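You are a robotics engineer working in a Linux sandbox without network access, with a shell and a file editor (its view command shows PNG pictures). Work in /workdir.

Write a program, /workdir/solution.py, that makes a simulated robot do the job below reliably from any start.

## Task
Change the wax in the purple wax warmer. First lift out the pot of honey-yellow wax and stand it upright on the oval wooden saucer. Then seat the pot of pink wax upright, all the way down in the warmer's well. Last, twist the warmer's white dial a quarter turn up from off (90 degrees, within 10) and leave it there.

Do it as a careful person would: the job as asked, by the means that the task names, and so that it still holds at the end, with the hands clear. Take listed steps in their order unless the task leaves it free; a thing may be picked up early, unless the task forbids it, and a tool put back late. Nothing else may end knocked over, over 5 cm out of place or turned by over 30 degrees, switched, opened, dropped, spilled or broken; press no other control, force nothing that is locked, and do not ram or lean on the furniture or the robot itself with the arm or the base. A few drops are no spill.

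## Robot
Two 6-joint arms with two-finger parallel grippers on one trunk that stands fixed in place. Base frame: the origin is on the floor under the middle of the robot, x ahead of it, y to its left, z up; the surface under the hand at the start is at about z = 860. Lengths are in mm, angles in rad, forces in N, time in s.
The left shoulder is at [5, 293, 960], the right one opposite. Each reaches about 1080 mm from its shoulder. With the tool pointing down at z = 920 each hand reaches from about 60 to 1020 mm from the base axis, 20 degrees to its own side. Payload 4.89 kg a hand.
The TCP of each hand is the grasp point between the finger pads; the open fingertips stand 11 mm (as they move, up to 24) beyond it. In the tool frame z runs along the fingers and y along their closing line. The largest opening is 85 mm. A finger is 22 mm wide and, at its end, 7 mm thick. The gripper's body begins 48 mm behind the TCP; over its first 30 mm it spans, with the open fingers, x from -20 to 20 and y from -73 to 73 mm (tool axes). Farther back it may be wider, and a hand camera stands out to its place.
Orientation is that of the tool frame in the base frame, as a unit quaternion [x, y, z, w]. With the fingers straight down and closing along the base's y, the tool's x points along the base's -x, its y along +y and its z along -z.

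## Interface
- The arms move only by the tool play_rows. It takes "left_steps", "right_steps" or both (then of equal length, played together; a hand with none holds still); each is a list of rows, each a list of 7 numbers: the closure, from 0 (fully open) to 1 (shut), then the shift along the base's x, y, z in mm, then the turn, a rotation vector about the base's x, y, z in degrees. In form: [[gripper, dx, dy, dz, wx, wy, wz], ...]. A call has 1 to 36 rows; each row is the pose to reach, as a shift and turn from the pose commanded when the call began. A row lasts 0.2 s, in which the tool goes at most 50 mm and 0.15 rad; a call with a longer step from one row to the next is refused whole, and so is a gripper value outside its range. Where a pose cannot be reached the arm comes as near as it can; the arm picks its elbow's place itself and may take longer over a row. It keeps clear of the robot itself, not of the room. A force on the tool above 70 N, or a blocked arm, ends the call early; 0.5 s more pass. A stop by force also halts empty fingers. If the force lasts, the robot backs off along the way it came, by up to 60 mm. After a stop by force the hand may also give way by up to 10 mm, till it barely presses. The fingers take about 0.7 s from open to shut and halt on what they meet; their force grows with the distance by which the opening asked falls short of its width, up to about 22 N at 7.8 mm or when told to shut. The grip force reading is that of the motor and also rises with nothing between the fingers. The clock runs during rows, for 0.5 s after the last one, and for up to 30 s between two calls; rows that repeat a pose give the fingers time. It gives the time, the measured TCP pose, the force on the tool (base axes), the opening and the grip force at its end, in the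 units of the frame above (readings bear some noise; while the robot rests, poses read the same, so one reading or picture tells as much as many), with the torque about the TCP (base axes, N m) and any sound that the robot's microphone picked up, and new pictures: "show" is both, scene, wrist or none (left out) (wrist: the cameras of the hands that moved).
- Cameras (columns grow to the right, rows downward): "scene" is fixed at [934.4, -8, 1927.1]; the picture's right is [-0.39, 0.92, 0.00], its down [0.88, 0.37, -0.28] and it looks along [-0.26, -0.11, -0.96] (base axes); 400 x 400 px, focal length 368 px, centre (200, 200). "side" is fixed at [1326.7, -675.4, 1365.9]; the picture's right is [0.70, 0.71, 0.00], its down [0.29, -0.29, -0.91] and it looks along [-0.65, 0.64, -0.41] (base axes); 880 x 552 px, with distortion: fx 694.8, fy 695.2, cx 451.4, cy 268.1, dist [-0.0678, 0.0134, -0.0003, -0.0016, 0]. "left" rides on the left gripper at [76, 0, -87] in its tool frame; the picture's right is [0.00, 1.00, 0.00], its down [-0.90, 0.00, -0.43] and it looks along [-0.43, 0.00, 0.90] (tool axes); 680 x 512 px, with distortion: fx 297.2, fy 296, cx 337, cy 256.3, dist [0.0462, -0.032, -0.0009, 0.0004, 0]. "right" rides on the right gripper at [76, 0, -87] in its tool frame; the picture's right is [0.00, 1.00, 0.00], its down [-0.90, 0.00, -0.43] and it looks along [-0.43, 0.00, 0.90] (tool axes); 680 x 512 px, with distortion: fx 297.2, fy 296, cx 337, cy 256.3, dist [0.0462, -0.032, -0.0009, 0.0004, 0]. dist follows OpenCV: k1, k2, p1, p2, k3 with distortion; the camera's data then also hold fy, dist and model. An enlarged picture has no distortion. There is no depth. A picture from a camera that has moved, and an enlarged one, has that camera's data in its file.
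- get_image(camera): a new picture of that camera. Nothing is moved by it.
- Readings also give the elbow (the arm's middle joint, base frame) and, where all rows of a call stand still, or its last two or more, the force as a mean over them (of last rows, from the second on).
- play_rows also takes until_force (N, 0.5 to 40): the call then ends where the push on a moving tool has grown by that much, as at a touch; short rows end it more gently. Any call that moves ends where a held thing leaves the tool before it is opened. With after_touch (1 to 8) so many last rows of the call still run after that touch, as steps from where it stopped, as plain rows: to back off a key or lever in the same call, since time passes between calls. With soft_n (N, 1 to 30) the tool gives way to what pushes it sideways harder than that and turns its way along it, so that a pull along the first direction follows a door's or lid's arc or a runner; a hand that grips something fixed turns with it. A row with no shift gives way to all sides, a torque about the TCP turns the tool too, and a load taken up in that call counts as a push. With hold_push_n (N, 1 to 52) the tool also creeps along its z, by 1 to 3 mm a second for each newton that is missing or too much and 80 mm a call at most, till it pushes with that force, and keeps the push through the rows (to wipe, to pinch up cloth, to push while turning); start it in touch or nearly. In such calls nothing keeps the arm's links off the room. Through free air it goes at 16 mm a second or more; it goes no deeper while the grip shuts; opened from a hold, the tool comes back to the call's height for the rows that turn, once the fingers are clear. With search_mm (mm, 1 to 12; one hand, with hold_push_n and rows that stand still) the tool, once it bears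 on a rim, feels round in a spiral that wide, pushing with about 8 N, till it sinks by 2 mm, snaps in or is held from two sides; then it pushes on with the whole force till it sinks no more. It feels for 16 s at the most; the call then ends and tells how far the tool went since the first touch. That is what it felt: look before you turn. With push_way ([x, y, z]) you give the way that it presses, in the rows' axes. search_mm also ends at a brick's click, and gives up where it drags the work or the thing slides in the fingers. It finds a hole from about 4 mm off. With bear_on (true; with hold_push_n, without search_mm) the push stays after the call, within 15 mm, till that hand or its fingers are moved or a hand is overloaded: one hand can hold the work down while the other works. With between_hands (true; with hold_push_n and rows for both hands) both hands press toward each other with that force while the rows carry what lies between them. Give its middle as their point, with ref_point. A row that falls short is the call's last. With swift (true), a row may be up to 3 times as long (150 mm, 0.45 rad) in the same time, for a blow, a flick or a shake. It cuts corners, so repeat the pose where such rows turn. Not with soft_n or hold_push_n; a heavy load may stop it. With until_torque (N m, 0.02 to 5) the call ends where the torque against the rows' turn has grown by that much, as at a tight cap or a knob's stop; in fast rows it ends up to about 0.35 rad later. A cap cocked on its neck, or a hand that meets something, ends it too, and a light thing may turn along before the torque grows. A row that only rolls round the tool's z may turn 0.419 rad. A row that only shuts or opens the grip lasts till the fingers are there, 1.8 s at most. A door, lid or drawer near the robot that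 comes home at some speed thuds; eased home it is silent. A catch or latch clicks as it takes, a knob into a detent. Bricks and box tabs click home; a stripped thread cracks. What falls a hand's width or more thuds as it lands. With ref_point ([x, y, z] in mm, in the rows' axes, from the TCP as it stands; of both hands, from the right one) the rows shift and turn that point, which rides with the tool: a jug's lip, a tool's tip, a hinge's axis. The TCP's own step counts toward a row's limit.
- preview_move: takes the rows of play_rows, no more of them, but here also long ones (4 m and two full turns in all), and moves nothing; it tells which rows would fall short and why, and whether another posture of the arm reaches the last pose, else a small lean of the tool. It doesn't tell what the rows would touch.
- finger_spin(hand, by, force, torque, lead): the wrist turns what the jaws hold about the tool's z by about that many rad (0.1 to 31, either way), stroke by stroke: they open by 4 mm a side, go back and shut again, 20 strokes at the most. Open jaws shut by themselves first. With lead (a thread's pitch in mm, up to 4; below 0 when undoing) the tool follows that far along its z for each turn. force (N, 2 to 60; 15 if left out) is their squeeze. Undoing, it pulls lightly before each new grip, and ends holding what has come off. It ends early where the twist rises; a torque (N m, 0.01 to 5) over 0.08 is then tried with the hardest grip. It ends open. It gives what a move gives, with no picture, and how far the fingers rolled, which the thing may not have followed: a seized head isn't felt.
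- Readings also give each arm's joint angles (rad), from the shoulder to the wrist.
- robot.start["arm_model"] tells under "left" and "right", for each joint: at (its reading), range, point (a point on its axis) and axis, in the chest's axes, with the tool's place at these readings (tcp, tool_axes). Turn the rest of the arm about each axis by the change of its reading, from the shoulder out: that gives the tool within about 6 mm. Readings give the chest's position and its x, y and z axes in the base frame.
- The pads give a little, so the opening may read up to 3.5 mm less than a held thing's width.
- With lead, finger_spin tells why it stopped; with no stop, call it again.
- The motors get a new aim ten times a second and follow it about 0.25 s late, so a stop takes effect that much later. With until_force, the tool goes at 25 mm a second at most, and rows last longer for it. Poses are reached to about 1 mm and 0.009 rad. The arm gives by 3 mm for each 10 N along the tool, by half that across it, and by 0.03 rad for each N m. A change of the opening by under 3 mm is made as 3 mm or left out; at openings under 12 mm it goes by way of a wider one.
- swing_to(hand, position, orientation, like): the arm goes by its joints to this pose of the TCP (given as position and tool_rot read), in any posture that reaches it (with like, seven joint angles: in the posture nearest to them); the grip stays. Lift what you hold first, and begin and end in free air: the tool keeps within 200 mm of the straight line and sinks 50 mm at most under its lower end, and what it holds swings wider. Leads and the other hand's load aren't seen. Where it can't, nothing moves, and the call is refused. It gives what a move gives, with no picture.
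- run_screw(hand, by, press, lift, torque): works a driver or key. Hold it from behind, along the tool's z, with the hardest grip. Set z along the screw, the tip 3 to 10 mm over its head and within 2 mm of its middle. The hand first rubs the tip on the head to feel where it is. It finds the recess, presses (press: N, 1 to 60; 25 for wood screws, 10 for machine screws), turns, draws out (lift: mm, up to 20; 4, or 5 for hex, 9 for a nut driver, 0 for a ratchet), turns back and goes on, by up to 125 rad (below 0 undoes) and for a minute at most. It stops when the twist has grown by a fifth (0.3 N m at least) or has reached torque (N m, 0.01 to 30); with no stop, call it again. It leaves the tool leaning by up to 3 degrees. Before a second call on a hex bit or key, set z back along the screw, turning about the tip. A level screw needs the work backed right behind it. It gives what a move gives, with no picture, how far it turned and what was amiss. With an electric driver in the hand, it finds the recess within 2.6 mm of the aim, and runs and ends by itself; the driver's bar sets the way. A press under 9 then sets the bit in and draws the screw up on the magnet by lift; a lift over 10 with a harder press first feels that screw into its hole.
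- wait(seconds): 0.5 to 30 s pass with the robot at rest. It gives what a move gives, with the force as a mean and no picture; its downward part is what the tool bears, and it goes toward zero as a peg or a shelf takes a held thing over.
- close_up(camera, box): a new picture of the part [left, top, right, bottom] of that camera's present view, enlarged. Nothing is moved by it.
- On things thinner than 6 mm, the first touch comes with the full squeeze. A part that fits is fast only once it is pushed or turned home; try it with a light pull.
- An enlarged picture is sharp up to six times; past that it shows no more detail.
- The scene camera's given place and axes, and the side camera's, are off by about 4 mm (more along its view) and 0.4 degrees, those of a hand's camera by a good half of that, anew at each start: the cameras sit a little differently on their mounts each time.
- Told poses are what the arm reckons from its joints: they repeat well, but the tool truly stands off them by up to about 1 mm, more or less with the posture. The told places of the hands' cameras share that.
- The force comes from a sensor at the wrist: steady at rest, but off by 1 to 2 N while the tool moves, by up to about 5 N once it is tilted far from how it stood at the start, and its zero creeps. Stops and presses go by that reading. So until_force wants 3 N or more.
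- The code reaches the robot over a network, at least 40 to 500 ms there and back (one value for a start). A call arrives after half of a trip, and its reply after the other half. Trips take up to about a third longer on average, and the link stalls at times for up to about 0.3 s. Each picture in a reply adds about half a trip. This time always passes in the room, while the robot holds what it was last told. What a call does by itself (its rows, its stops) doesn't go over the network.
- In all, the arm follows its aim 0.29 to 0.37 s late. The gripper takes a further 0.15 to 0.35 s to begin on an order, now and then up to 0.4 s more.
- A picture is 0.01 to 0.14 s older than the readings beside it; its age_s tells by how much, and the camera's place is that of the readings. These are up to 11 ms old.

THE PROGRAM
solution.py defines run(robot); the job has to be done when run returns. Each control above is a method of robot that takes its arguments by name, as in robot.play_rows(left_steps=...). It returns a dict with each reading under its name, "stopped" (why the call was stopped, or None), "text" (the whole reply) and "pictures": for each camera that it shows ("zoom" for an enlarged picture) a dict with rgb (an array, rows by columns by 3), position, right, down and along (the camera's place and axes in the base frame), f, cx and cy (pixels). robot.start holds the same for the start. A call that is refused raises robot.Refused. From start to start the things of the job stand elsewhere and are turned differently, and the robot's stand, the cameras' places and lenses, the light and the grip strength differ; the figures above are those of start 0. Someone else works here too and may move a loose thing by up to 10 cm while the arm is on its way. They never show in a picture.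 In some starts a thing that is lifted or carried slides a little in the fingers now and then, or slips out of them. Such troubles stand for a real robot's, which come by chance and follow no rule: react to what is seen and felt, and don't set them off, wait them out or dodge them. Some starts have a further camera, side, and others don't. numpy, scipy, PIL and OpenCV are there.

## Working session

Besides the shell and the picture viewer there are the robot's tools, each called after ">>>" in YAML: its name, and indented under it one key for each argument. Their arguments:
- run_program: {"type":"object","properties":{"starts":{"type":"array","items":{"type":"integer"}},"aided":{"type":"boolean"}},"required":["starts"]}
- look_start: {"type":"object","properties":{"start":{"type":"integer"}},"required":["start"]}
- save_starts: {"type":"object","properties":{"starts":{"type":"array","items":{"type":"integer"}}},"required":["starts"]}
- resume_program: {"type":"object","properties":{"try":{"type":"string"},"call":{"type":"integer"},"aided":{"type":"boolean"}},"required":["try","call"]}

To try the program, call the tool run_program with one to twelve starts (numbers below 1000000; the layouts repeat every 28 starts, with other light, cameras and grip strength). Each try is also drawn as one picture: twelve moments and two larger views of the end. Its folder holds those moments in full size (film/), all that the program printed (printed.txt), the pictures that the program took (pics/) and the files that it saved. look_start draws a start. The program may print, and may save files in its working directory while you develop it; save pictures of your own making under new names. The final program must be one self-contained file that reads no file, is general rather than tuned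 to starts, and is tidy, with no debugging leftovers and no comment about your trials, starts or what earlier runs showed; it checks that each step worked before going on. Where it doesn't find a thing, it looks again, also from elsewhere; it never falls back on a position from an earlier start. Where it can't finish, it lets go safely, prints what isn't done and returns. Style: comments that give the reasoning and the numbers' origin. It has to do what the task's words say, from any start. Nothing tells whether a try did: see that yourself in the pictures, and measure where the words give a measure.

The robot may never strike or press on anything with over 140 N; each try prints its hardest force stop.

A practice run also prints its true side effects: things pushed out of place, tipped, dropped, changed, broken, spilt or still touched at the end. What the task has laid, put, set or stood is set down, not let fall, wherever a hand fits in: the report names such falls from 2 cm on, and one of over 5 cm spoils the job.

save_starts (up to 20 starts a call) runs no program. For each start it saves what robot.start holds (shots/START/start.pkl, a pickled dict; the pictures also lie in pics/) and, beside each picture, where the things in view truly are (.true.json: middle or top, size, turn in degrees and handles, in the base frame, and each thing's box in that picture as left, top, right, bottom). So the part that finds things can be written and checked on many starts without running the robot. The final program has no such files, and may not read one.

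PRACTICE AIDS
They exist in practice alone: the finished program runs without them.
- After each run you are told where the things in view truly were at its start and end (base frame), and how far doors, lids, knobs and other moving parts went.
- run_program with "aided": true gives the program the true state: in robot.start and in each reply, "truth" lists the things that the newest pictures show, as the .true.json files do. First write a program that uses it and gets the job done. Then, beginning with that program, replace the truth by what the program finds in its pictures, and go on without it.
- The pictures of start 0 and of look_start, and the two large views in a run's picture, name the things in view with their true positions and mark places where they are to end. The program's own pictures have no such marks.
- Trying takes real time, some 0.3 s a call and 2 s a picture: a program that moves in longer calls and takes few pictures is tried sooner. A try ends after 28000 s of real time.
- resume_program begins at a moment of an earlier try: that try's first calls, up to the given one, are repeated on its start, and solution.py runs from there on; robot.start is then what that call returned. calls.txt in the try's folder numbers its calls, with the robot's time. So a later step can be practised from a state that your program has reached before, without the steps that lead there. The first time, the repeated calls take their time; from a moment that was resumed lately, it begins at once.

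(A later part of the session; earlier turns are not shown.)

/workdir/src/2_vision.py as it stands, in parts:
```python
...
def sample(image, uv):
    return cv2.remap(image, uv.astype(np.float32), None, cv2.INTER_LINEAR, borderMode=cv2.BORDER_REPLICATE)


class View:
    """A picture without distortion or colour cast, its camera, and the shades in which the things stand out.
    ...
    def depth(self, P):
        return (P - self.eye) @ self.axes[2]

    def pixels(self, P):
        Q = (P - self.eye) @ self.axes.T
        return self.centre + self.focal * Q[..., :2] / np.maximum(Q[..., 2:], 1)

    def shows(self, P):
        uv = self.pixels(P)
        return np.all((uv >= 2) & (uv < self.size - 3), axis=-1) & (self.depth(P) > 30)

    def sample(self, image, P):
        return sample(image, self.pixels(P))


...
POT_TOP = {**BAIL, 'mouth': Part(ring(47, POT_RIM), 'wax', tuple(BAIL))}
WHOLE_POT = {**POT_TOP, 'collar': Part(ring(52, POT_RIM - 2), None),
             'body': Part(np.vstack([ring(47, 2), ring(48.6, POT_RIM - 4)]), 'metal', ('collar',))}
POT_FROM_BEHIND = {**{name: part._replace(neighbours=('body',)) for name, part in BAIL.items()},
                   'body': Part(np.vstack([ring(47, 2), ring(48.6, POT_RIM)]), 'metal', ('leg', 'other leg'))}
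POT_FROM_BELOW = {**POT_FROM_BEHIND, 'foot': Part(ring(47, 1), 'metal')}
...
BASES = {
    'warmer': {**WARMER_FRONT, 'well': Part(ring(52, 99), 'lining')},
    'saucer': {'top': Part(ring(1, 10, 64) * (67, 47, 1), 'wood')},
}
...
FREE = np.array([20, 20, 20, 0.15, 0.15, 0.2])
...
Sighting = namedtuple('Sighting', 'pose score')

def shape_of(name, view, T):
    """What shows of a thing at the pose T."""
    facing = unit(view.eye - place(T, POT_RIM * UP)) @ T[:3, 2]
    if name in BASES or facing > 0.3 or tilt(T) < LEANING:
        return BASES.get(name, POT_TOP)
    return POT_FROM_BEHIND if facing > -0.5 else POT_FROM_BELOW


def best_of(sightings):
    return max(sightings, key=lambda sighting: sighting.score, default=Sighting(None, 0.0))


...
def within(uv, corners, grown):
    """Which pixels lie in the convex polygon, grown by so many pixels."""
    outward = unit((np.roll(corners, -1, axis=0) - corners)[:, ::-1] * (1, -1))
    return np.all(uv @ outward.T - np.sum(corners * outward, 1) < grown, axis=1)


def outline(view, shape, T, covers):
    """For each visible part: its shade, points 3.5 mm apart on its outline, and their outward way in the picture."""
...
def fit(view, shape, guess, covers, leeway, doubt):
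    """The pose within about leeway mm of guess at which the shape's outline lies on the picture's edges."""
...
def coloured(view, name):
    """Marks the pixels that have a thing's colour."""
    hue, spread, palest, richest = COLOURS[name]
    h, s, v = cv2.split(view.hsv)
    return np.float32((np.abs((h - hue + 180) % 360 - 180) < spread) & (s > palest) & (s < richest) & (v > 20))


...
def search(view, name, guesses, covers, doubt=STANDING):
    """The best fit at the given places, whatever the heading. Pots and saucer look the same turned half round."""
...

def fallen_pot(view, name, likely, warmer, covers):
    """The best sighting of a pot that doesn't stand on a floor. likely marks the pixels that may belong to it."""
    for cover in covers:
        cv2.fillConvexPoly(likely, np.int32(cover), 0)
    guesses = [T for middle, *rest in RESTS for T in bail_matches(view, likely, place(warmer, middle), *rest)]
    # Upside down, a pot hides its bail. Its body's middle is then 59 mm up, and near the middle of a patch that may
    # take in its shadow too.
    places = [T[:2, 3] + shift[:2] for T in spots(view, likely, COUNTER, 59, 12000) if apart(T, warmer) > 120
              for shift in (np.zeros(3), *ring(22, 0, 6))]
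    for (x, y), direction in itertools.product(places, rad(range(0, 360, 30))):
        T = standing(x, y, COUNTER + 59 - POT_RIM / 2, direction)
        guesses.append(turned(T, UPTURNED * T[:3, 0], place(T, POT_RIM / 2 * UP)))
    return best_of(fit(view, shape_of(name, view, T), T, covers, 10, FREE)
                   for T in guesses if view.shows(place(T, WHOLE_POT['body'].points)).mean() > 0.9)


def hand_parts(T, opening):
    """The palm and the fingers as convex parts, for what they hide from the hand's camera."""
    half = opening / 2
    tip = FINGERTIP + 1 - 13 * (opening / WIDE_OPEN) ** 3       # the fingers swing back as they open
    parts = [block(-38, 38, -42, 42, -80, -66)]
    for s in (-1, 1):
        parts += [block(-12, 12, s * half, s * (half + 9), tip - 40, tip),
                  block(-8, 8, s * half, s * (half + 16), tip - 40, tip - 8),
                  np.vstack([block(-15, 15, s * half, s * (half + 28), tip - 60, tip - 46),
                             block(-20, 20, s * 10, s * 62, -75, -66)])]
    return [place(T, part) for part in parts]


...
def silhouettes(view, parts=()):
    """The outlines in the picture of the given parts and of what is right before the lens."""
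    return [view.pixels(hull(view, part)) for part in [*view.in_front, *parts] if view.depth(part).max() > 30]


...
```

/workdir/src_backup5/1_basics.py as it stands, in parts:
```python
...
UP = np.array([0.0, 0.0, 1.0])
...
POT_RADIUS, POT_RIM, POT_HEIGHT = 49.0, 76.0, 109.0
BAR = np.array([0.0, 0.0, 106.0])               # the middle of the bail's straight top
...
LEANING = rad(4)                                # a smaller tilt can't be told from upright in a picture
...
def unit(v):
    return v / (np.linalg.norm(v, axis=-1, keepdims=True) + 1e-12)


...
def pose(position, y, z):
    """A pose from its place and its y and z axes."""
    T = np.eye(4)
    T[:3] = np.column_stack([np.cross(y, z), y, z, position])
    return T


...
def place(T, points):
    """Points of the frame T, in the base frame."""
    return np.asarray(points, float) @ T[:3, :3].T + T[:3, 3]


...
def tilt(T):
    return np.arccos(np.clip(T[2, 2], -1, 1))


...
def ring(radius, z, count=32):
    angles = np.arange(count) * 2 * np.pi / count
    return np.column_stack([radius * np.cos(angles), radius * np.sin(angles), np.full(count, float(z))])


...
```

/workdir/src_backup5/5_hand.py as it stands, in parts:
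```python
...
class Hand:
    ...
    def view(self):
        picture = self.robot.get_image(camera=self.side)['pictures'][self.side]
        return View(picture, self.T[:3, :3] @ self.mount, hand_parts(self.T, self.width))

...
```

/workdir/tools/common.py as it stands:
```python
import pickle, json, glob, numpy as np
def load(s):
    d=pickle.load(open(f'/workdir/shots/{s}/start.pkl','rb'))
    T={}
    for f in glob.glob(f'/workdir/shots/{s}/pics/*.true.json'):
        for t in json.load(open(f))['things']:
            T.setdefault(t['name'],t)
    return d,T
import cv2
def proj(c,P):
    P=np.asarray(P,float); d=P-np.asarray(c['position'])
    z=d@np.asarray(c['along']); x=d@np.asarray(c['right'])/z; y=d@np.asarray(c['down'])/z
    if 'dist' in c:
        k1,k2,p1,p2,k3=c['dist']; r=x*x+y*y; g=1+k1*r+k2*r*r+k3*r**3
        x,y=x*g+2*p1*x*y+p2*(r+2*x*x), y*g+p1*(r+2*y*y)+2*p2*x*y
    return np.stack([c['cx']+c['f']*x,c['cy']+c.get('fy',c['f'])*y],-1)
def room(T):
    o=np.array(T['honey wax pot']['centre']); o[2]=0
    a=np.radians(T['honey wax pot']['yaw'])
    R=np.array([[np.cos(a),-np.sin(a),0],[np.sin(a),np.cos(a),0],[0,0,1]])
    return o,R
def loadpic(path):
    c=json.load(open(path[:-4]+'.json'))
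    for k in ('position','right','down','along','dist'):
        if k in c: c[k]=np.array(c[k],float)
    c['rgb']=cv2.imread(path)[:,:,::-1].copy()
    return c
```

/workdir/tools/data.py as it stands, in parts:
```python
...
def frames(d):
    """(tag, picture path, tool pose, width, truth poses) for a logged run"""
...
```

```bash
cd /workdir && cut -c1-170 runs/029_start99/log.txt | grep -v "search\|fallen_pot\|view #\|plan_travel\|spot saucer\|spot honey" | sed -n 8,135p
```

```text
   t91.6 n4 [ 537.8 -551.5 1221.8] err 1.0 0.007 w16.7 F[-0.3, -0.2, 0.5] 
REACH_FOR pink warmer
  plan_grasp None (0.7s)
NUDGE pink
  plan_nudge [1026. -365.  964.] [ 0.35  0.61 -0.71] (1.1s)
   t98.0 n17 [ 997.3 -413.7 1020.8] err 0.9 0.003 w16.7 F[0.0, -0.2, 0.4] 
  spot pink s0.62 [ 927.3 -331.7  914.8] y88 t88.8 (4.2s)
  see pink True [ 934.2 -324.2  907.6] y88 t88.7 (4.4s)
  plan_nudge [1026. -365.  957.] [ 0.35  0.61 -0.71] (1.1s)
   t107.8 n16 [ 998.  -414.5 1014.2] err 0.7 0.003 w16.7 F[0.4, 0.0, 0.3] 
   t109.5 n2 [ 998.  -414.6 1013.9] err 0.3 0.003 w0.0 F[0.5, 0.2, 0.4] 
   t114.8 n22 [1025.4 -365.5  957.9] err 0.7 0.006 w0.0 F[0.4, -0.6, 0.8] 
   t122.5 n34 [ 901.6 -359.8  957.2] err 0.8 0.004 w0.0 F[1.1, -0.3, 1.1] 
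   t124.5 n6 [ 901.  -359.9 1006.3] err 1.1 0.002 w0.0 F[1.2, -0.5, -0.2] 
   t128.4 n15 [ 537.5 -550.6 1221.2] err 0.3 0.009 w16.7 F[0.5, 0.2, 0.4] 
FIND pink
  spot pink s0.80 [ 853.1 -346.5  872.4] y-82 t19.8 (5.7s)
  see pink True [ 853.  -346.9  872.4] y57 t19.9 (5.8s)
  plan_grasp [ 44. -45.] (1, 27) (2.9s)
   t141.5 n15 [ 794.5 -233.9 1072.2] err 0.7 0.003 w16.7 F[0.0, 0.1, -0.9] 
  spot pink s0.80 [ 904.2 -193.5  955.3] y-158 t9.9 (6.1s)
  see pink True [ 904.2 -193.5  955.3] y22 t9.9 (6.3s)
  plan_grasp [36. 75.] (1, 27) (1.4s)
   t155.4 n22 [ 922.2 -285.1 1157.5] err 0.5 0.005 w16.7 F[0.6, -0.7, 0.7] 
  spot pink s0.49 [1035.2 -260.2  902.9] y-154 t88.1 (6.9s)
  see pink False [ 904.2 -193.5  955.3] y22 t9.9 (7.1s)
FIND pink
  spot pink s0.45 [ 979.4 -173.6  926.8] y20 t93.6 (6.9s)
  see pink False [ 904.2 -193.5  955.3] y22 t9.9 (7.1s)
   t174.2 n16 [ 537.7 -551.8 1221.1] err 0.9 0.004 w16.7 F[0.1, -0.4, 0.4] 
   t175.9 n4 [ 467.2 -550.1 1220.9] err 0.9 0.003 w16.7 F[0.5, -0.1, 0.4] 
  spot pink s0.95 [ 894.  -260.2  910.9] y25 t88.2 (8.3s)
  zoom_in pink True [ 893.4 -260.8  910.9] y25 t88.7 (0.1s)
   t186.6 n4 [ 537.7 -551.1 1221.9] err 0.8 0.004 w16.7 F[0.0, -0.2, 1.1] 
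  plan_grasp [36. 71.] (1, 27) (0.7s)
   t191.3 n15 [ 925.9 -439.  1020.6] err 0.5 0.005 w16.7 F[0.9, -0.9, 1.0] 
  spot pink s0.94 [ 891.9 -261.3  907.4] y25 t88.7 (7.8s)
  see pink True [ 891.7 -261.6  907.3] y26 t88.6 (8.0s)
TAKE pink
   t201.8 n5 [ 920.5 -403.9  945. ] err 0.7 0.005 w16.7 F[0.6, -1.0, 1.6] 
  spot pink s0.94 [ 891.4 -261.4  907.4] y25 t88.6 (0.0s)
  see pink True [ 891.4 -261.5  907.1] y26 t88.4 (0.2s)
   t204.0 n4 [ 923.7 -391.3  935.9] err 0.7 0.005 w16.7 F[0.4, -0.7, 1.2] 
   t207.7 n14 [ 936.3 -357.9  910.8] err 1.1 0.009 w16.7 F[1.3, -0.8, 1.0] 
   t209.6 n2 [ 936.6 -357.5  910.6] err 0.5 0.009 w5.5 F[0.2, -0.1, 1.8] 
   t213.0 n13 [ 913.8 -309.4 1041.5] err 0.5 0.000 w0.0 F[0.6, -0.8, 0.4] stopped in row 13 (right hand): the held thing left the tool; the commanded pose is now the meas
LET_GO
RELEASE
   t214.7 n2 [ 913.8 -309.4 1041.4] err 0.1 0.000 w16.7 F[0.7, -0.7, 0.4] 
   t218.2 n13 [ 902.7 -392.5 1148.3] err 0.6 0.002 w16.7 F[1.0, -0.6, 0.4] 
FIND pink
  spot pink s0.54 [ 982.9 -240.3  901. ] y-31 t83.5 (6.9s)
  see pink False [ 913.2 -309.6  860. ] y51 t0.0 (7.2s)
   t229.4 n14 [ 537.3 -551.1 1222.1] err 1.0 0.006 w16.7 F[0.4, -0.4, -0.1] 
   t231.1 n4 [ 467.4 -550.8 1220.5] err 0.6 0.007 w16.7 F[0.5, -0.2, 0.5] 
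  spot pink s0.90 [ 844.6 -201.6  911. ] y-63 t90.0 (7.2s)
  zoom_in pink True [ 845.4 -202.1  911. ] y118 t88.8 (0.1s)
   t240.7 n4 [ 537.8 -551.1 1221.4] err 0.5 0.012 w16.7 F[-1.1, -0.3, 0.2] 
FIND warmer
  spot warmer s0.00 [1033.5 -184.6  860. ] y-45 t0.0 (0.1s)
  see warmer False [1033.5 -184.6  860. ] y-45 t0.0 (0.1s)
  spot warmer s0.94 [1036.2 -183.   859.9] y-45 t0.0 (0.0s)
REACH_FOR pink warmer
  plan_grasp [28. 56.] (-1, 27) (0.6s)
   t245.5 n12 [ 715.2 -337.3 1004.8] err 0.8 0.011 w16.7 F[1.0, -0.2, 0.4] 
  spot pink s0.87 [ 844.  -202.2  908.3] y-62 t89.2 (8.7s)
  see pink True [ 843.7 -202.1  908.4] y118 t89.3 (8.9s)
TAKE pink
   t256.9 n5 [ 721.3 -292.3  935.9] err 0.7 0.003 w16.7 F[0.7, -0.4, 0.9] 
  spot pink s0.87 [ 842.8 -202.4  908.2] y118 t89.3 (0.1s)
  see pink True [ 842.8 -202.4  908.2] y118 t89.3 (0.3s)
   t259.2 n4 [ 727.1 -281.5  929.6] err 0.6 0.009 w16.7 F[0.7, -0.8, 0.4] 
   t262.9 n14 [ 750.5 -248.8  907.8] err 0.6 0.006 w16.7 F[0.7, -0.2, 0.5] 
   t264.7 n2 [ 750.4 -248.8  908. ] err 0.2 0.000 w5.5 F[0.7, 0.1, 1.1] 
   t268.6 n15 [ 797.  -224.4 1074.3] err 0.6 0.006 w5.5 F[0.9, 0.0, -3.3] 
  see_held True [ 854.1 -266.8  997.3] y141 t42.1 depth 25.2 (1.9s)
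  refuge [ 854.1 -266.8  997.3] y141 t42.1 (0.0s)
CARRY warmer
 !! carry Setback('there is no room to carry the pot of pink wax as it is held')
LET_GO
   t272.4 n3 [ 797.2 -224.3 1074.5] err 0.3 0.000 w5.5 F[1.1, 0.0, -3.3] 
   t277.3 n20 [ 797.6 -224.4  999.6] err 0.5 0.000 w5.5 F[1.0, -0.8, -2.1] 
   t280.1 n19 [ 797.  -224.4  968.7] err 39.7 0.002 w5.5 F[1.4, -0.1, -1.5] stopped in row 10 (right hand): the force on the tool changed by as much as was asked; the com
  lower 31.7 (0.0s)
RELEASE
   t281.8 n2 [ 797.  -224.3  968.6] err 0.1 0.002 w16.7 F[1.6, -0.6, 0.4] 
   t285.0 n12 [ 759.  -313.5 1060.7] err 0.5 0.000 w16.7 F[1.1, 0.0, 0.5] 
FIND pink
  spot pink s0.90 [ 801.2 -230.   860.2] y179 t0.0 (0.1s)
  see pink True [ 801.2 -230.   860. ] y179 t0.0 (0.3s)
FIND warmer
  spot warmer s0.88 [1037.5 -183.7  859.9] y-45 t0.0 (0.7s)
  see warmer True [1033.5 -184.6  860. ] y-45 t0.0 (0.7s)
REACH_FOR pink warmer
  plan_grasp [35. 82.] (-1, 27) (0.2s)
   t289.4 n7 [ 812.7 -323.1 1057.5] err 0.9 0.003 w16.7 F[0.7, -0.7, 1.2] 
  spot pink s0.90 [ 801.  -230.3  859.9] y179 t0.0 (0.0s)
  see pink True [ 801.  -230.3  860. ] y179 t0.0 (0.3s)
TAKE pink
   t292.4 n5 [ 794.2 -277.   998.4] err 0.6 0.003 w16.7 F[0.5, -1.2, 1.1] 
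  spot pink s0.95 [ 800.6 -229.8  859.7] y179 t0.0 (0.0s)
  see pink True [ 800.6 -229.8  860. ] y179 t0.0 (0.2s)
   t294.6 n4 [ 795.6 -264.   990.4] err 0.3 0.002 w16.7 F[0.6, -1.1, 1.1] 
   t298.2 n14 [ 801.4 -227.6  964.5] err 0.6 0.002 w16.7 F[0.4, -1.0, 1.5] 
   t300.1 n2 [ 801.1 -227.7  964.4] err 0.3 0.009 w5.5 F[-0.3, -1.2, 1.3] 
CARRY warmer
   t302.0 n10 [ 822. -231. 1075.] err 84.5 0.052 w0.0 F[0.5, -0.5, 1.4] stopped in row 6 (right hand): the held thing left the tool; the commanded pose is now the measure
 !! carry Setback('the pot of pink wax slipped out of the fingers')
LET_GO
RELEASE
   t303.7 n2 [ 822.3 -231.1 1074.8] err 0.4 0.002 w16.7 F[0.5, -1.1, 1.4] 
   t307.0 n12 [ 831.5 -327.1 1167.7] err 0.5 0.003 w16.7 F[0.4, -0.5, 1.1] 
FIND pink
  spot pink s0.91 [ 785.9 -201.3  859.7] y-3 t0.0 (0.3s)
  see pink True [ 785.9 -201.3  860. ] y177 t0.0 (0.6s)
FIND warmer
  spot warmer s0.90 [1035.5 -183.9  859.7] y-45 t0.0 (0.0s)
  see warmer True [1033.5 -184.6  860. ] y-45 t0.0 (0.0s)
REACH_FOR pink warmer
  plan_grasp [35. 54.] (-1, 27) (0.2s)
   t310.8 n7 [ 751.9 -287.6 1064.1] err 0.8 0.004 w16.7 F[0.5, -0.1, 0.7] 
  spot pink s0.91 [ 785.5 -201.6  859.9] y178 t0.0 (0.0s)
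  see pink True [ 785.5 -201.6  860. ] y178 t0.0 (0.2s)
TAKE pink
   t314.0 n5 [ 756.8 -242.1 1000.4] err 0.5 0.003 w16.7 F[0.6, -0.4, 0.2] 
  spot pink s0.90 [ 785.  -201.   859.8] y177 t0.0 (0.0s)
  see pink True [ 785. -201.  860.] y177 t0.0 (0.2s)
   t316.2 n4 [ 763.1 -231.3  992.3] err 0.2 0.004 w16.7 F[0.6, -0.2, 0.8] 
```

View /workdir/runs/029_start99/film.png

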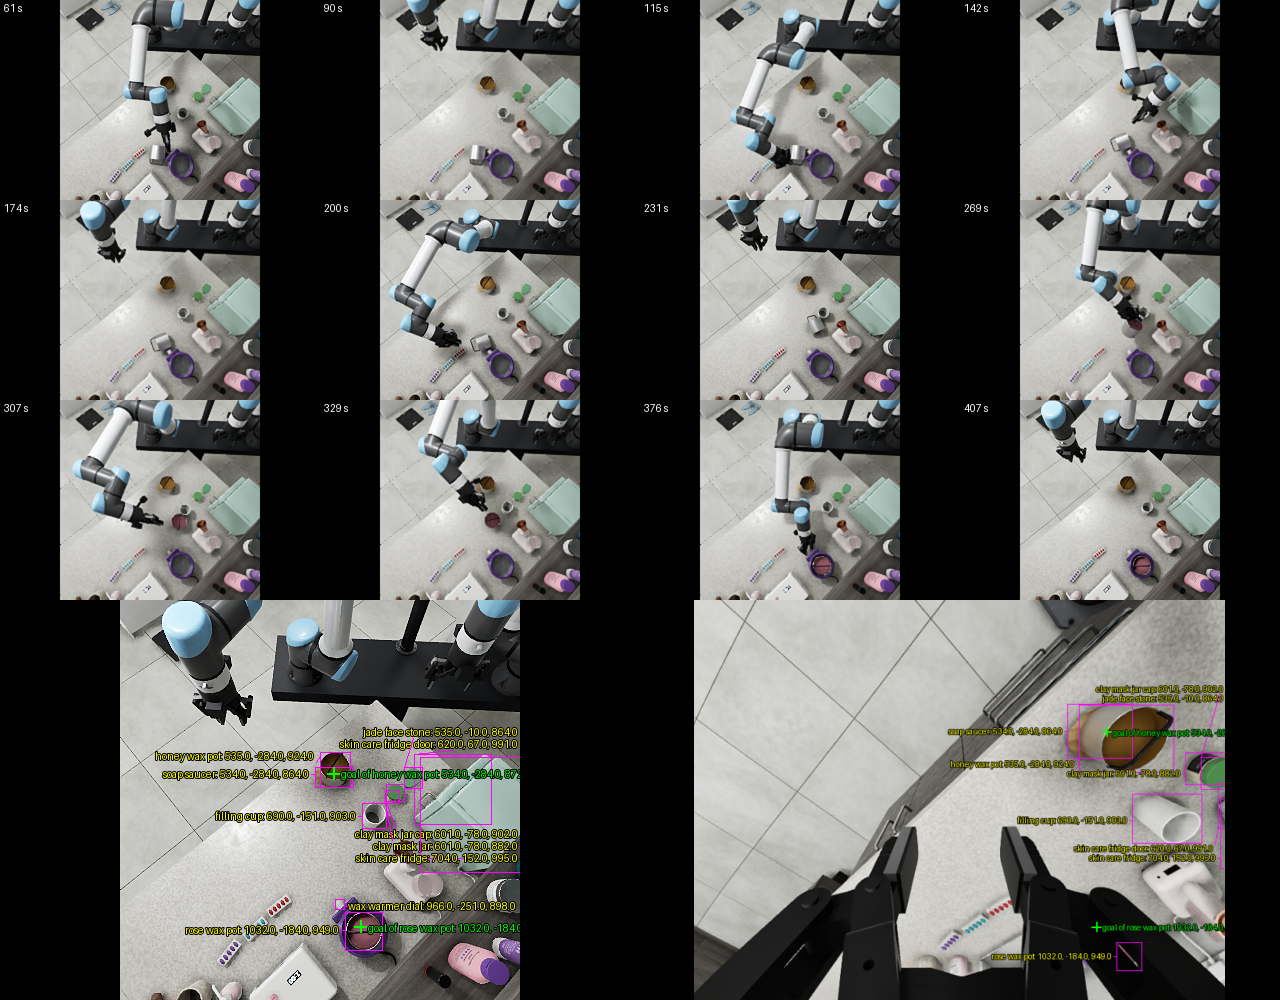

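```bash
cd /workdir && cat > /tmp/t23.py <<'P'
exec(open('/workdir/tools/pl.py').read())
import json,glob,re
rows=[]
for run in sorted(glob.glob('/workdir/runs/*')):
    if not os.path.exists(run+'/frames.json') or int(os.path.basename(run)[:3])<9: continue
    try: fr=json.load(open(run+'/frames.json'))
    except Exception: continue
    if not fr or 'mount' not in fr[0]: continue
    pics=sorted(glob.glob(run+'/pics/*_right.png')+glob.glob(run+'/pics/*_left.png'))
    pics=[p for p in pics if not os.path.basename(p).startswith('000')]
    if len(pics)!=len(fr): continue
    lines=open(run+'/log.txt').read().split('\n'); k=None
    for l in lines:
        m=re.match(r'  view #(\d+)',l)
        if m: k=int(m.group(1))
        m=re.match(r'  see (pink|honey) True',l)
        if m and k is not None and k+1<len(fr):
            name=m.group(1); P=np.array(fr[k+1]['things'][name])
            xyz=np.array(re.search(r'\[(.*?)\]',l).group(1).split(),float)
            if np.linalg.norm(P[:3,3]-xyz)>1 or tilt(P)<LEANING: continue
            f=fr[k]; T=np.array(f['T'])
            v=View(loadpic(pics[k]),T[:3,:3]@np.array(f['mount']),hand_parts(T,f['w']))
            facing=unit(v.eye-place(P,POT_RIM*UP))@P[:3,2]
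            sh=v.sample(coloured(v,name),place(P,ring(25,POT_RIM,12))[None]).mean()
            print(os.path.basename(run),k,name,'tilt %.0f facing %.2f share %.2f dist %.0f'%(np.degrees(tilt(P)),facing,sh,np.linalg.norm(v.eye-xyz)))
P
python /tmp/t23.py > /tmp/t23.out; wc -l /tmp/t23.out; awk '{print $7,$9,$3,$1,$2,$5}' /tmp/t23.out | sort -n | awk '{printf "%s %s %s %s#%s t%s | ", $1,$2,substr($3,1,1),$4,$5,$6; if(NR%4==0) print ""}' | sed 's/_start/s/g'
```

```text
116 /tmp/t23.out
-0.99 0.75 h 015s81#5 t106 | -0.97 1.00 p 028s99#9 t141 | -0.52 0.00 p 027s99#12 t88 | -0.51 0.00 p 027s99#3 t88 | 
-0.44 0.00 p 029s99#1 t89 | -0.42 0.00 p 026s99#5 t89 | -0.35 0.00 p 027s99#5 t89 | -0.35 0.00 p 027s99#7 t88 | 
-0.30 0.00 p 026s99#9 t88 | -0.29 0.00 h 013s81#12 t146 | -0.29 0.00 h 013s81#22 t146 | -0.29 0.00 h 013s81#32 t146 | 
-0.29 0.00 h 013s81#42 t146 | -0.29 0.00 h 013s81#52 t146 | -0.29 0.00 h 013s81#62 t146 | -0.25 0.00 p 028s99#1 t88 | 
-0.10 0.00 h 013s81#10 t146 | -0.10 0.00 h 017s81#111 t146 | -0.10 0.00 h 017s81#125 t146 | -0.10 0.00 h 017s81#13 t146 | 
-0.10 0.00 h 017s81#139 t146 | -0.10 0.00 h 017s81#153 t146 | -0.10 0.00 h 017s81#27 t146 | -0.10 0.00 h 017s81#41 t146 | 
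-0.10 0.00 h 017s81#55 t146 | -0.10 0.00 h 017s81#69 t146 | -0.10 0.00 h 017s81#83 t146 | -0.10 0.00 h 017s81#97 t146 | 
0.07 0.00 p 026s99#7 t87 | 0.27 0.42 h 014s83#2 t34 | 0.31 0.34 h 013s82#2 t89 | 0.33 0.00 p 029s99#3 t10 | 
0.38 0.78 p 027s99#15 t89 | 0.39 0.83 p 027s99#14 t89 | 0.39 1.00 p 026s99#11 t89 | 0.45 0.16 p 013s74#31 t81 | 
0.49 1.00 p 013s74#26 t89 | 0.50 0.92 h 014s83#4 t33 | 0.52 0.83 h 013s82#4 t89 | 0.53 0.83 h 018s81#2 t89 | 
0.53 1.00 h 012s72#102 t89 | 0.54 0.91 p 028s99#4 t89 | 0.55 0.00 p 029s99#2 t20 | 0.55 0.83 h 011s75#11 t89 | 
0.57 0.92 p 027s99#11 t89 | 0.57 0.98 p 013s74#28 t89 | 0.58 0.88 p 028s99#3 t89 | 0.58 0.90 p 011s74#13 t89 | 
0.58 1.00 h 012s72#103 t90 | 0.59 0.83 h 011s75#9 t89 | 0.59 1.00 p 013s74#34 t89 | 0.60 0.89 h 011s75#7 t89 | 
0.60 1.00 h 011s75#8 t88 | 0.60 1.00 p 011s74#12 t89 | 0.61 1.00 p 029s99#6 t89 | 0.68 0.00 p 012s74#100 t13 | 
0.68 0.00 p 012s74#110 t13 | 0.68 0.00 p 012s74#115 t13 | 0.68 0.00 p 012s74#120 t13 | 0.68 0.00 p 012s74#125 t13 | 
0.68 0.00 p 012s74#135 t13 | 0.68 0.00 p 012s74#140 t13 | 0.68 0.00 p 012s74#145 t13 | 0.68 0.00 p 012s74#155 t13 | 
0.68 0.00 p 012s74#160 t13 | 0.68 0.00 p 012s74#165 t13 | 0.68 0.00 p 012s74#170 t13 | 0.68 0.00 p 012s74#180 t13 | 
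0.68 0.00 p 012s74#185 t13 | 0.68 0.00 p 012s74#190 t13 | 0.68 0.00 p 012s74#200 t13 | 0.68 0.00 p 012s74#205 t13 | 
0.68 0.00 p 012s74#210 t13 | 0.68 0.00 p 012s74#215 t13 | 0.68 0.00 p 012s74#225 t13 | 0.68 0.00 p 012s74#230 t13 | 
0.68 0.00 p 012s74#235 t13 | 0.68 0.00 p 012s74#245 t13 | 0.68 0.00 p 012s74#250 t13 | 0.68 0.00 p 012s74#255 t13 | 
0.68 0.00 p 012s74#260 t13 | 0.68 0.00 p 012s74#270 t13 | 0.68 0.00 p 012s74#275 t13 | 0.68 0.00 p 012s74#30 t13 | 
0.68 0.00 p 012s74#35 t13 | 0.68 0.00 p 012s74#50 t13 | 0.68 0.00 p 012s74#55 t13 | 0.68 0.00 p 012s74#65 t13 | 
0.68 0.00 p 012s74#70 t13 | 0.68 0.00 p 012s74#75 t13 | 0.68 0.00 p 012s74#80 t13 | 0.68 0.00 p 012s74#90 t13 | 
0.68 0.00 p 012s74#95 t13 | 0.69 0.65 p 012s74#20 t13 | 0.69 0.66 p 012s74#220 t13 | 0.69 0.66 p 012s74#25 t13 | 
0.69 0.69 p 012s74#175 t13 | 0.69 0.71 p 012s74#265 t13 | 0.69 0.73 p 012s74#130 t13 | 0.69 0.75 p 012s74#85 t13 | 
0.70 1.00 p 012s74#14 t13 | 0.72 0.92 p 012s74#45 t13 | 0.72 0.93 p 012s74#40 t13 | 0.72 0.93 p 012s74#59 t13 | 
0.72 0.94 p 012s74#149 t13 | 0.72 0.96 p 012s74#194 t13 | 0.72 0.97 p 012s74#239 t13 | 0.72 0.98 p 012s74#104 t13 | 
0.73 1.00 p 013s74#33 t89 | 0.74 1.00 p 013s74#21 t89 | 0.78 1.00 p 011s77#16 t89 | 0.85 0.83 p 013s74#23 t89 | 
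0.86 0.83 h 015s81#6 t89 | 0.88 0.83 h 015s81#8 t89 | 0.89 0.83 h 015s81#4 t89 | 0.90 1.00 p 029s99#10 t89 | 
```

```bash
cd /workdir && cat > /tmp/t24.py <<'P'
exec(open('/workdir/tools/pl.py').read())
import json,glob
ims=[]
for run,k,name in (('012_start74',100,'pink'),('013_start74',31,'pink'),('013_start82',2,'honey'),('029_start99',2,'pink'),('029_start99',3,'pink'),('015_start81',5,'honey')):
    run='/workdir/runs/'+run; fr=json.load(open(run+'/frames.json'))
    pics=[p for p in sorted(glob.glob(run+'/pics/*_right.png')+glob.glob(run+'/pics/*_left.png')) if not os.path.basename(p).startswith('000')]
    f=fr[k]; T=np.array(f['T']); P=np.array(fr[k+1]['things'][name]); pic=loadpic(pics[k])
    v=View(pic,T[:3,:3]@np.array(f['mount']),hand_parts(T,f['w']))
    im=np.ascontiguousarray(pic['rgb'][:,:,::-1])
    for _,Q,_ in outline(v,shape_of(name,v,P),P,silhouettes(v)):
        for p in v.pixels(Q): cv2.circle(im,tuple(np.int32(p).tolist()),1,(0,255,0),-1)
    c=v.pixels(place(P,[0,0,60])); h=v.focal[0]*120/v.depth(P[:3,3])
    ims.append(cv2.warpAffine(im,np.array([[150/h,0,150-c[0]*150/h],[0,150/h,150-c[1]*150/h]]),(300,300)))
cv2.imwrite('/tmp/a.png',np.vstack([np.hstack(ims[:3]),np.hstack(ims[3:])]))
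P
python /tmp/t24.py
```

```text
(no output)
```

View /tmp/a.png

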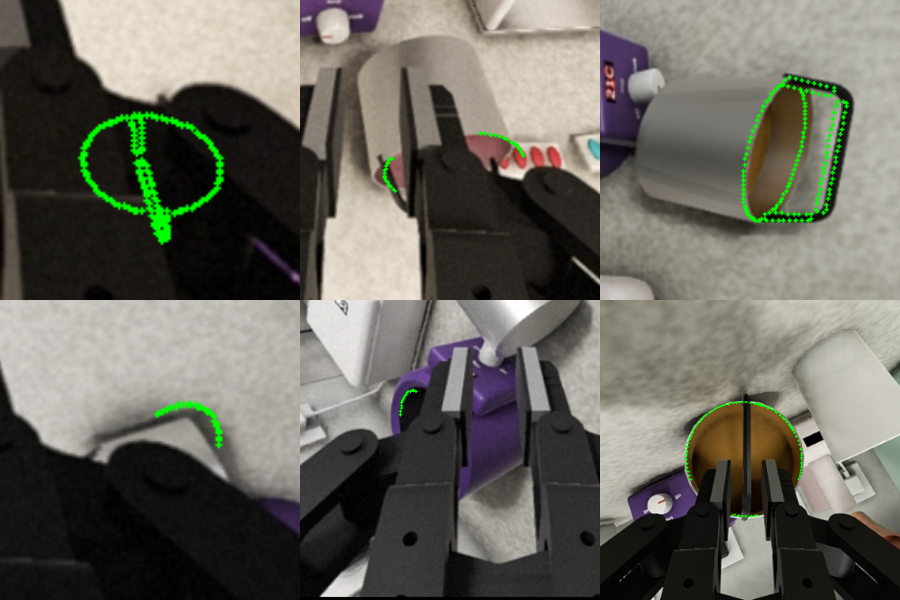

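```bash
cd /workdir && python - <<'P'
p='src/2_vision.py'; s=open(p).read()
old='''def shape_of(name, view, T):
    """What shows of a thing at the pose T."""
    facing = unit(view.eye - place(T, POT_RIM * UP)) @ T[:3, 2]
    if name in BASES or facing > 0.3 or tilt(T) < LEANING:
        return BASES.get(name, POT_TOP)
    return POT_FROM_BEHIND if facing > -0.5 else POT_FROM_BELOW
'''
assert old in s
old2='''    return best_of(fit(view, shape_of(name, view, T), T, covers, 10, FREE)
                   for T in guesses if view.shows(place(T, WHOLE_POT['body'].points)).mean() > 0.9)
'''
new2='''    fits = [fit(view, shape_of(name, view, T), T, covers, 10, FREE) for T in guesses if in_plain_view(view, T, covers)]
    # A ring and a line are also met by chance, or with the pot the wrong way round. The wax tells those apart: it
    # shows just if the mouth faces the camera.
    wax = coloured(view, name)
    return best_of(Sighting(T, score) for T, score in fits if (shape_of(name, view, T) is POT_TOP)
                   == (view.sample(wax, place(T, ring(25, POT_RIM, 12))[None]).mean() > 0.25))
'''
assert old2 in s
s=s.replace(old2,new2)
s=s.replace('''def fallen_pot(view''','''def in_plain_view(view, T, covers):
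    """Whether a pot at the pose T is in the picture, and less than half hidden."""
    body = place(T, WHOLE_POT['body'].points)
    hidden = np.any([within(view.pixels(body), cover, 0) for cover in covers], axis=0)
    return view.shows(body).mean() > 0.9 and hidden.mean() < 0.5


def fallen_pot(view''')
open(p,'w').write(s)
P
cat > /tmp/t25.py <<'P'
import sys
exec(open('/workdir/tools/pl.py').read())
import json,glob,re
from multiprocessing import Pool
old={}; exec(open('/workdir/src_backup4/1_basics.py').read()+'\n'+open('/workdir/src_backup4/2_vision.py').read(),old)
jobs=[]
for l in open('/tmp/t23.out'):
    run,k,name=l.split()[:3]; k=int(k)
    if run=='012_start74' and k>40 or run=='017_start81' and k>30 or run=='013_start81' and k>22: continue
    jobs.append((run,k,name))
def go(j):
    run,k,name=j; cv2.setNumThreads(1)
    r='/workdir/runs/'+run; fr=json.load(open(r+'/frames.json'))
    pics=[p for p in sorted(glob.glob(r+'/pics/*_right.png')+glob.glob(r+'/pics/*_left.png')) if not os.path.basename(p).startswith('000')]
    f=fr[k]; T=np.array(f['T']); P=np.array(fr[k+1]['things'][name]); W=np.array(f['things']['warmer'])
    v=View(loadpic(pics[k]),T[:3,:3]@np.array(f['mount']),hand_parts(T,f['w']))
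    out='%s#%d %s t%.0f f%.2f'%(run.replace('_start','s'),k,name[0],np.degrees(tilt(P)),unit(v.eye-place(P,POT_RIM*UP))@P[:3,2])
    for fn in (old['fallen_pot'],fallen_pot):
        s=fn(v,name,coloured(v,name),W,silhouettes(v))
        out+=' | %.2f'%s.score+(' d%.0f a%.0f'%(np.linalg.norm(place(s.pose,BAR/2)-place(P,BAR/2)),np.degrees(np.arccos(np.clip(s.pose[:3,2]@P[:3,2],-1,1)))) if s.pose is not None else '')
    return out
with Pool(os.cpu_count()) as p: print('\n'.join(p.map(go,jobs)))
P
nproc; OMP_NUM_THREADS=1 OPENBLAS_NUM_THREADS=1 timeout 570 python /tmp/t25.py
```

```text
2
011s74#12 p t89 f0.60 | 0.91 d1 a0 | 0.91 d1 a0
011s74#13 p t89 f0.58 | 0.93 d1 a0 | 0.93 d1 a0
011s75#7 h t89 f0.60 | 0.94 d1 a0 | 0.94 d1 a0
011s75#8 h t88 f0.60 | 0.95 d0 a0 | 0.95 d0 a0
011s75#9 h t89 f0.59 | 0.90 d1 a0 | 0.90 d1 a0
011s75#11 h t89 f0.55 | 0.92 d0 a0 | 0.92 d0 a0
011s77#16 p t89 f0.78 | 0.94 d1 a1 | 0.94 d1 a1
012s72#102 h t89 f0.53 | 0.95 d0 a0 | 0.95 d0 a0
012s72#103 h t90 f0.58 | 0.95 d0 a0 | 0.95 d0 a0
012s74#14 p t13 f0.70 | 0.97 d54 a86 | 0.97 d54 a86
012s74#20 p t13 f0.69 | 0.93 d62 a85 | 0.93 d62 a85
012s74#25 p t13 f0.69 | 0.96 d63 a85 | 0.96 d63 a85
012s74#30 p t13 f0.68 | 0.54 d275 a47 | 0.54 d275 a47
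012s74#35 p t13 f0.68 | 0.59 d195 a101 | 0.59 d195 a101
012s74#40 p t13 f0.72 | 0.92 d58 a84 | 0.92 d58 a84
013s74#21 p t89 f0.74 | 0.93 d3 a1 | 0.93 d3 a1
013s74#23 p t89 f0.85 | 0.95 d0 a0 | 0.95 d0 a0
013s74#26 p t89 f0.49 | 0.88 d1 a0 | 0.88 d1 a0
013s74#28 p t89 f0.57 | 0.90 d0 a0 | 0.90 d0 a0
013s74#31 p t81 f0.45 | 0.71 d9 a4 | 0.51 d137 a110
013s74#33 p t89 f0.73 | 0.95 d0 a0 | 0.95 d0 a0
013s74#34 p t89 f0.59 | 0.94 d0 a0 | 0.94 d0 a0
013s81#10 h t146 f-0.10 | 0.45 d319 a112 | 0.45 d319 a112
013s81#12 h t146 f-0.29 | 0.36 d191 a158 | 0.31 d315 a110
013s81#22 h t146 f-0.29 | 0.38 d200 a161 | 0.29 d325 a118
013s82#2 h t89 f0.31 | 0.93 d0 a0 | 0.93 d0 a0
013s82#4 h t89 f0.52 | 0.97 d0 a0 | 0.97 d0 a0
014s83#2 h t34 f0.27 | 0.92 d0 a0 | 0.50 d22 a20
014s83#4 h t33 f0.50 | 0.87 d0 a0 | 0.87 d0 a0
015s81#4 h t89 f0.89 | 0.90 d0 a0 | 0.90 d0 a0
015s81#5 h t106 f-0.99 | 0.95 d7 a8 | 0.84 d28 a160
015s81#6 h t89 f0.86 | 0.94 d0 a0 | 0.94 d0 a0
015s81#8 h t89 f0.88 | 0.91 d0 a0 | 0.91 d0 a0
017s81#13 h t146 f-0.10 | 0.43 d312 a109 | 0.43 d312 a109
017s81#27 h t146 f-0.10 | 0.45 d307 a103 | 0.45 d307 a103
018s81#2 h t89 f0.53 | 0.93 d0 a0 | 0.93 d0 a0
026s99#5 p t89 f-0.42 | 0.37 d103 a47 | 0.37 d103 a47
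026s99#7 p t87 f0.07 | 0.58 d146 a94 | 0.58 d146 a94
026s99#9 p t88 f-0.30 | 0.66 d144 a41 | 0.66 d95 a37
026s99#11 p t89 f0.39 | 0.88 d0 a0 | 0.88 d0 a0
027s99#3 p t88 f-0.51 | 0.47 d89 a86 | 0.47 d89 a86
027s99#5 p t89 f-0.35 | 0.52 d119 a79 | 0.52 d119 a79
027s99#7 p t88 f-0.35 | 0.57 d213 a87 | 0.57 d213 a87
027s99#11 p t89 f0.57 | 0.94 d0 a0 | 0.94 d0 a0
027s99#12 p t88 f-0.52 | 0.51 d197 a105 | 0.38 d248 a17
027s99#14 p t89 f0.39 | 0.82 d1 a0 | 0.82 d1 a0
027s99#15 p t89 f0.38 | 0.82 d1 a0 | 0.82 d1 a0
028s99#1 p t88 f-0.25 | 0.44 d194 a153 | 0.42 d223 a115
028s99#3 p t89 f0.58 | 0.94 d1 a0 | 0.94 d1 a0
028s99#4 p t89 f0.54 | 0.90 d0 a0 | 0.90 d0 a0
028s99#9 p t141 f-0.97 | 0.82 d1 a0 | 0.88 d11 a176
029s99#1 p t89 f-0.44 | 0.42 d144 a172 | 0.42 d144 a172
029s99#2 p t20 f0.55 | 0.50 d312 a92 | 0.38 d353 a79
029s99#3 p t10 f0.33 | 0.80 d0 a0 | 0.38 d255 a90
029s99#6 p t89 f0.61 | 0.94 d0 a0 | 0.94 d0 a0
029s99#10 p t89 f0.90 | 0.87 d0 a0 | 0.87 d0 a0
```

```bash
cd /workdir && python - <<'P'
p='src/2_vision.py'; s=open(p).read()
old='''def shape_of(name, view, T):
    """What shows of a thing at the pose T."""
    facing = unit(view.eye - place(T, POT_RIM * UP)) @ T[:3, 2]
    if name in BASES or facing > 0.3 or tilt(T) < LEANING:
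        return BASES.get(name, POT_TOP)
    return POT_FROM_BEHIND if facing > -0.5 else POT_FROM_BELOW
'''
new='''def facing(view, T):
    """How squarely the mouth of a pot at the pose T faces the camera, from -1 to 1."""
    return unit(view.eye - place(T, POT_RIM * UP)) @ T[:3, 2]


def shape_of(name, view, T):
    """What shows of a thing at the pose T."""
    if name in BASES or facing(view, T) > 0.3 or tilt(T) < LEANING:
        return BASES.get(name, POT_TOP)
    return POT_FROM_BEHIND if facing(view, T) > -0.5 else POT_FROM_BELOW
'''
assert old in s
s=s.replace(old,new)
a=s.index("    # A ring and a line are also met by chance"); b=s.index("def hand_parts")
s=s[:a]+'''    # A ring and a line are also met by chance, or with the pot the wrong way round. The wax tells those apart: unless
    # the mouth is seen edge on, wax shows in it just if it faces the camera.
    wax = coloured(view, name)
    return best_of(Sighting(T, score) for T, score in fits if abs(facing(view, T)) < 0.3 or (
        facing(view, T) > 0) == (view.sample(wax, place(T, ring(25, POT_RIM, 12))[None]).mean() > 0.25))


'''+s[b:]
open(p,'w').write(s)
P
sed -i "s/^with Pool/jobs=[j for j in jobs if j[0][:3] in ('014','015','028','029')]\nwith Pool/" /tmp/t25.py; OMP_NUM_THREADS=1 OPENBLAS_NUM_THREADS=1 timeout 570 python /tmp/t25.py; tools/build.sh; awk 'length>120' solution.py; tools/build.sh tools/log.py tools/drop.py tools/plan_one.py
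```

```text
014s83#2 h t34 f0.27 | 0.92 d0 a0 | 0.92 d0 a0
014s83#4 h t33 f0.50 | 0.87 d0 a0 | 0.87 d0 a0
015s81#4 h t89 f0.89 | 0.90 d0 a0 | 0.90 d0 a0
015s81#5 h t106 f-0.99 | 0.95 d7 a8 | 0.84 d28 a160
015s81#6 h t89 f0.86 | 0.94 d0 a0 | 0.94 d0 a0
015s81#8 h t89 f0.88 | 0.91 d0 a0 | 0.91 d0 a0
028s99#1 p t88 f-0.25 | 0.44 d194 a153 | 0.42 d223 a115
028s99#3 p t89 f0.58 | 0.94 d1 a0 | 0.94 d1 a0
028s99#4 p t89 f0.54 | 0.90 d0 a0 | 0.90 d0 a0
028s99#9 p t141 f-0.97 | 0.82 d1 a0 | 0.88 d11 a176
029s99#1 p t89 f-0.44 | 0.42 d144 a172 | 0.42 d144 a172
029s99#2 p t20 f0.55 | 0.50 d312 a92 | 0.38 d353 a79
029s99#3 p t10 f0.33 | 0.80 d0 a0 | 0.38 d255 a90
029s99#6 p t89 f0.61 | 0.94 d0 a0 | 0.94 d0 a0
029s99#10 p t89 f0.90 | 0.87 d0 a0 | 0.87 d0 a0
1501 solution.py
1617 solution.py
```

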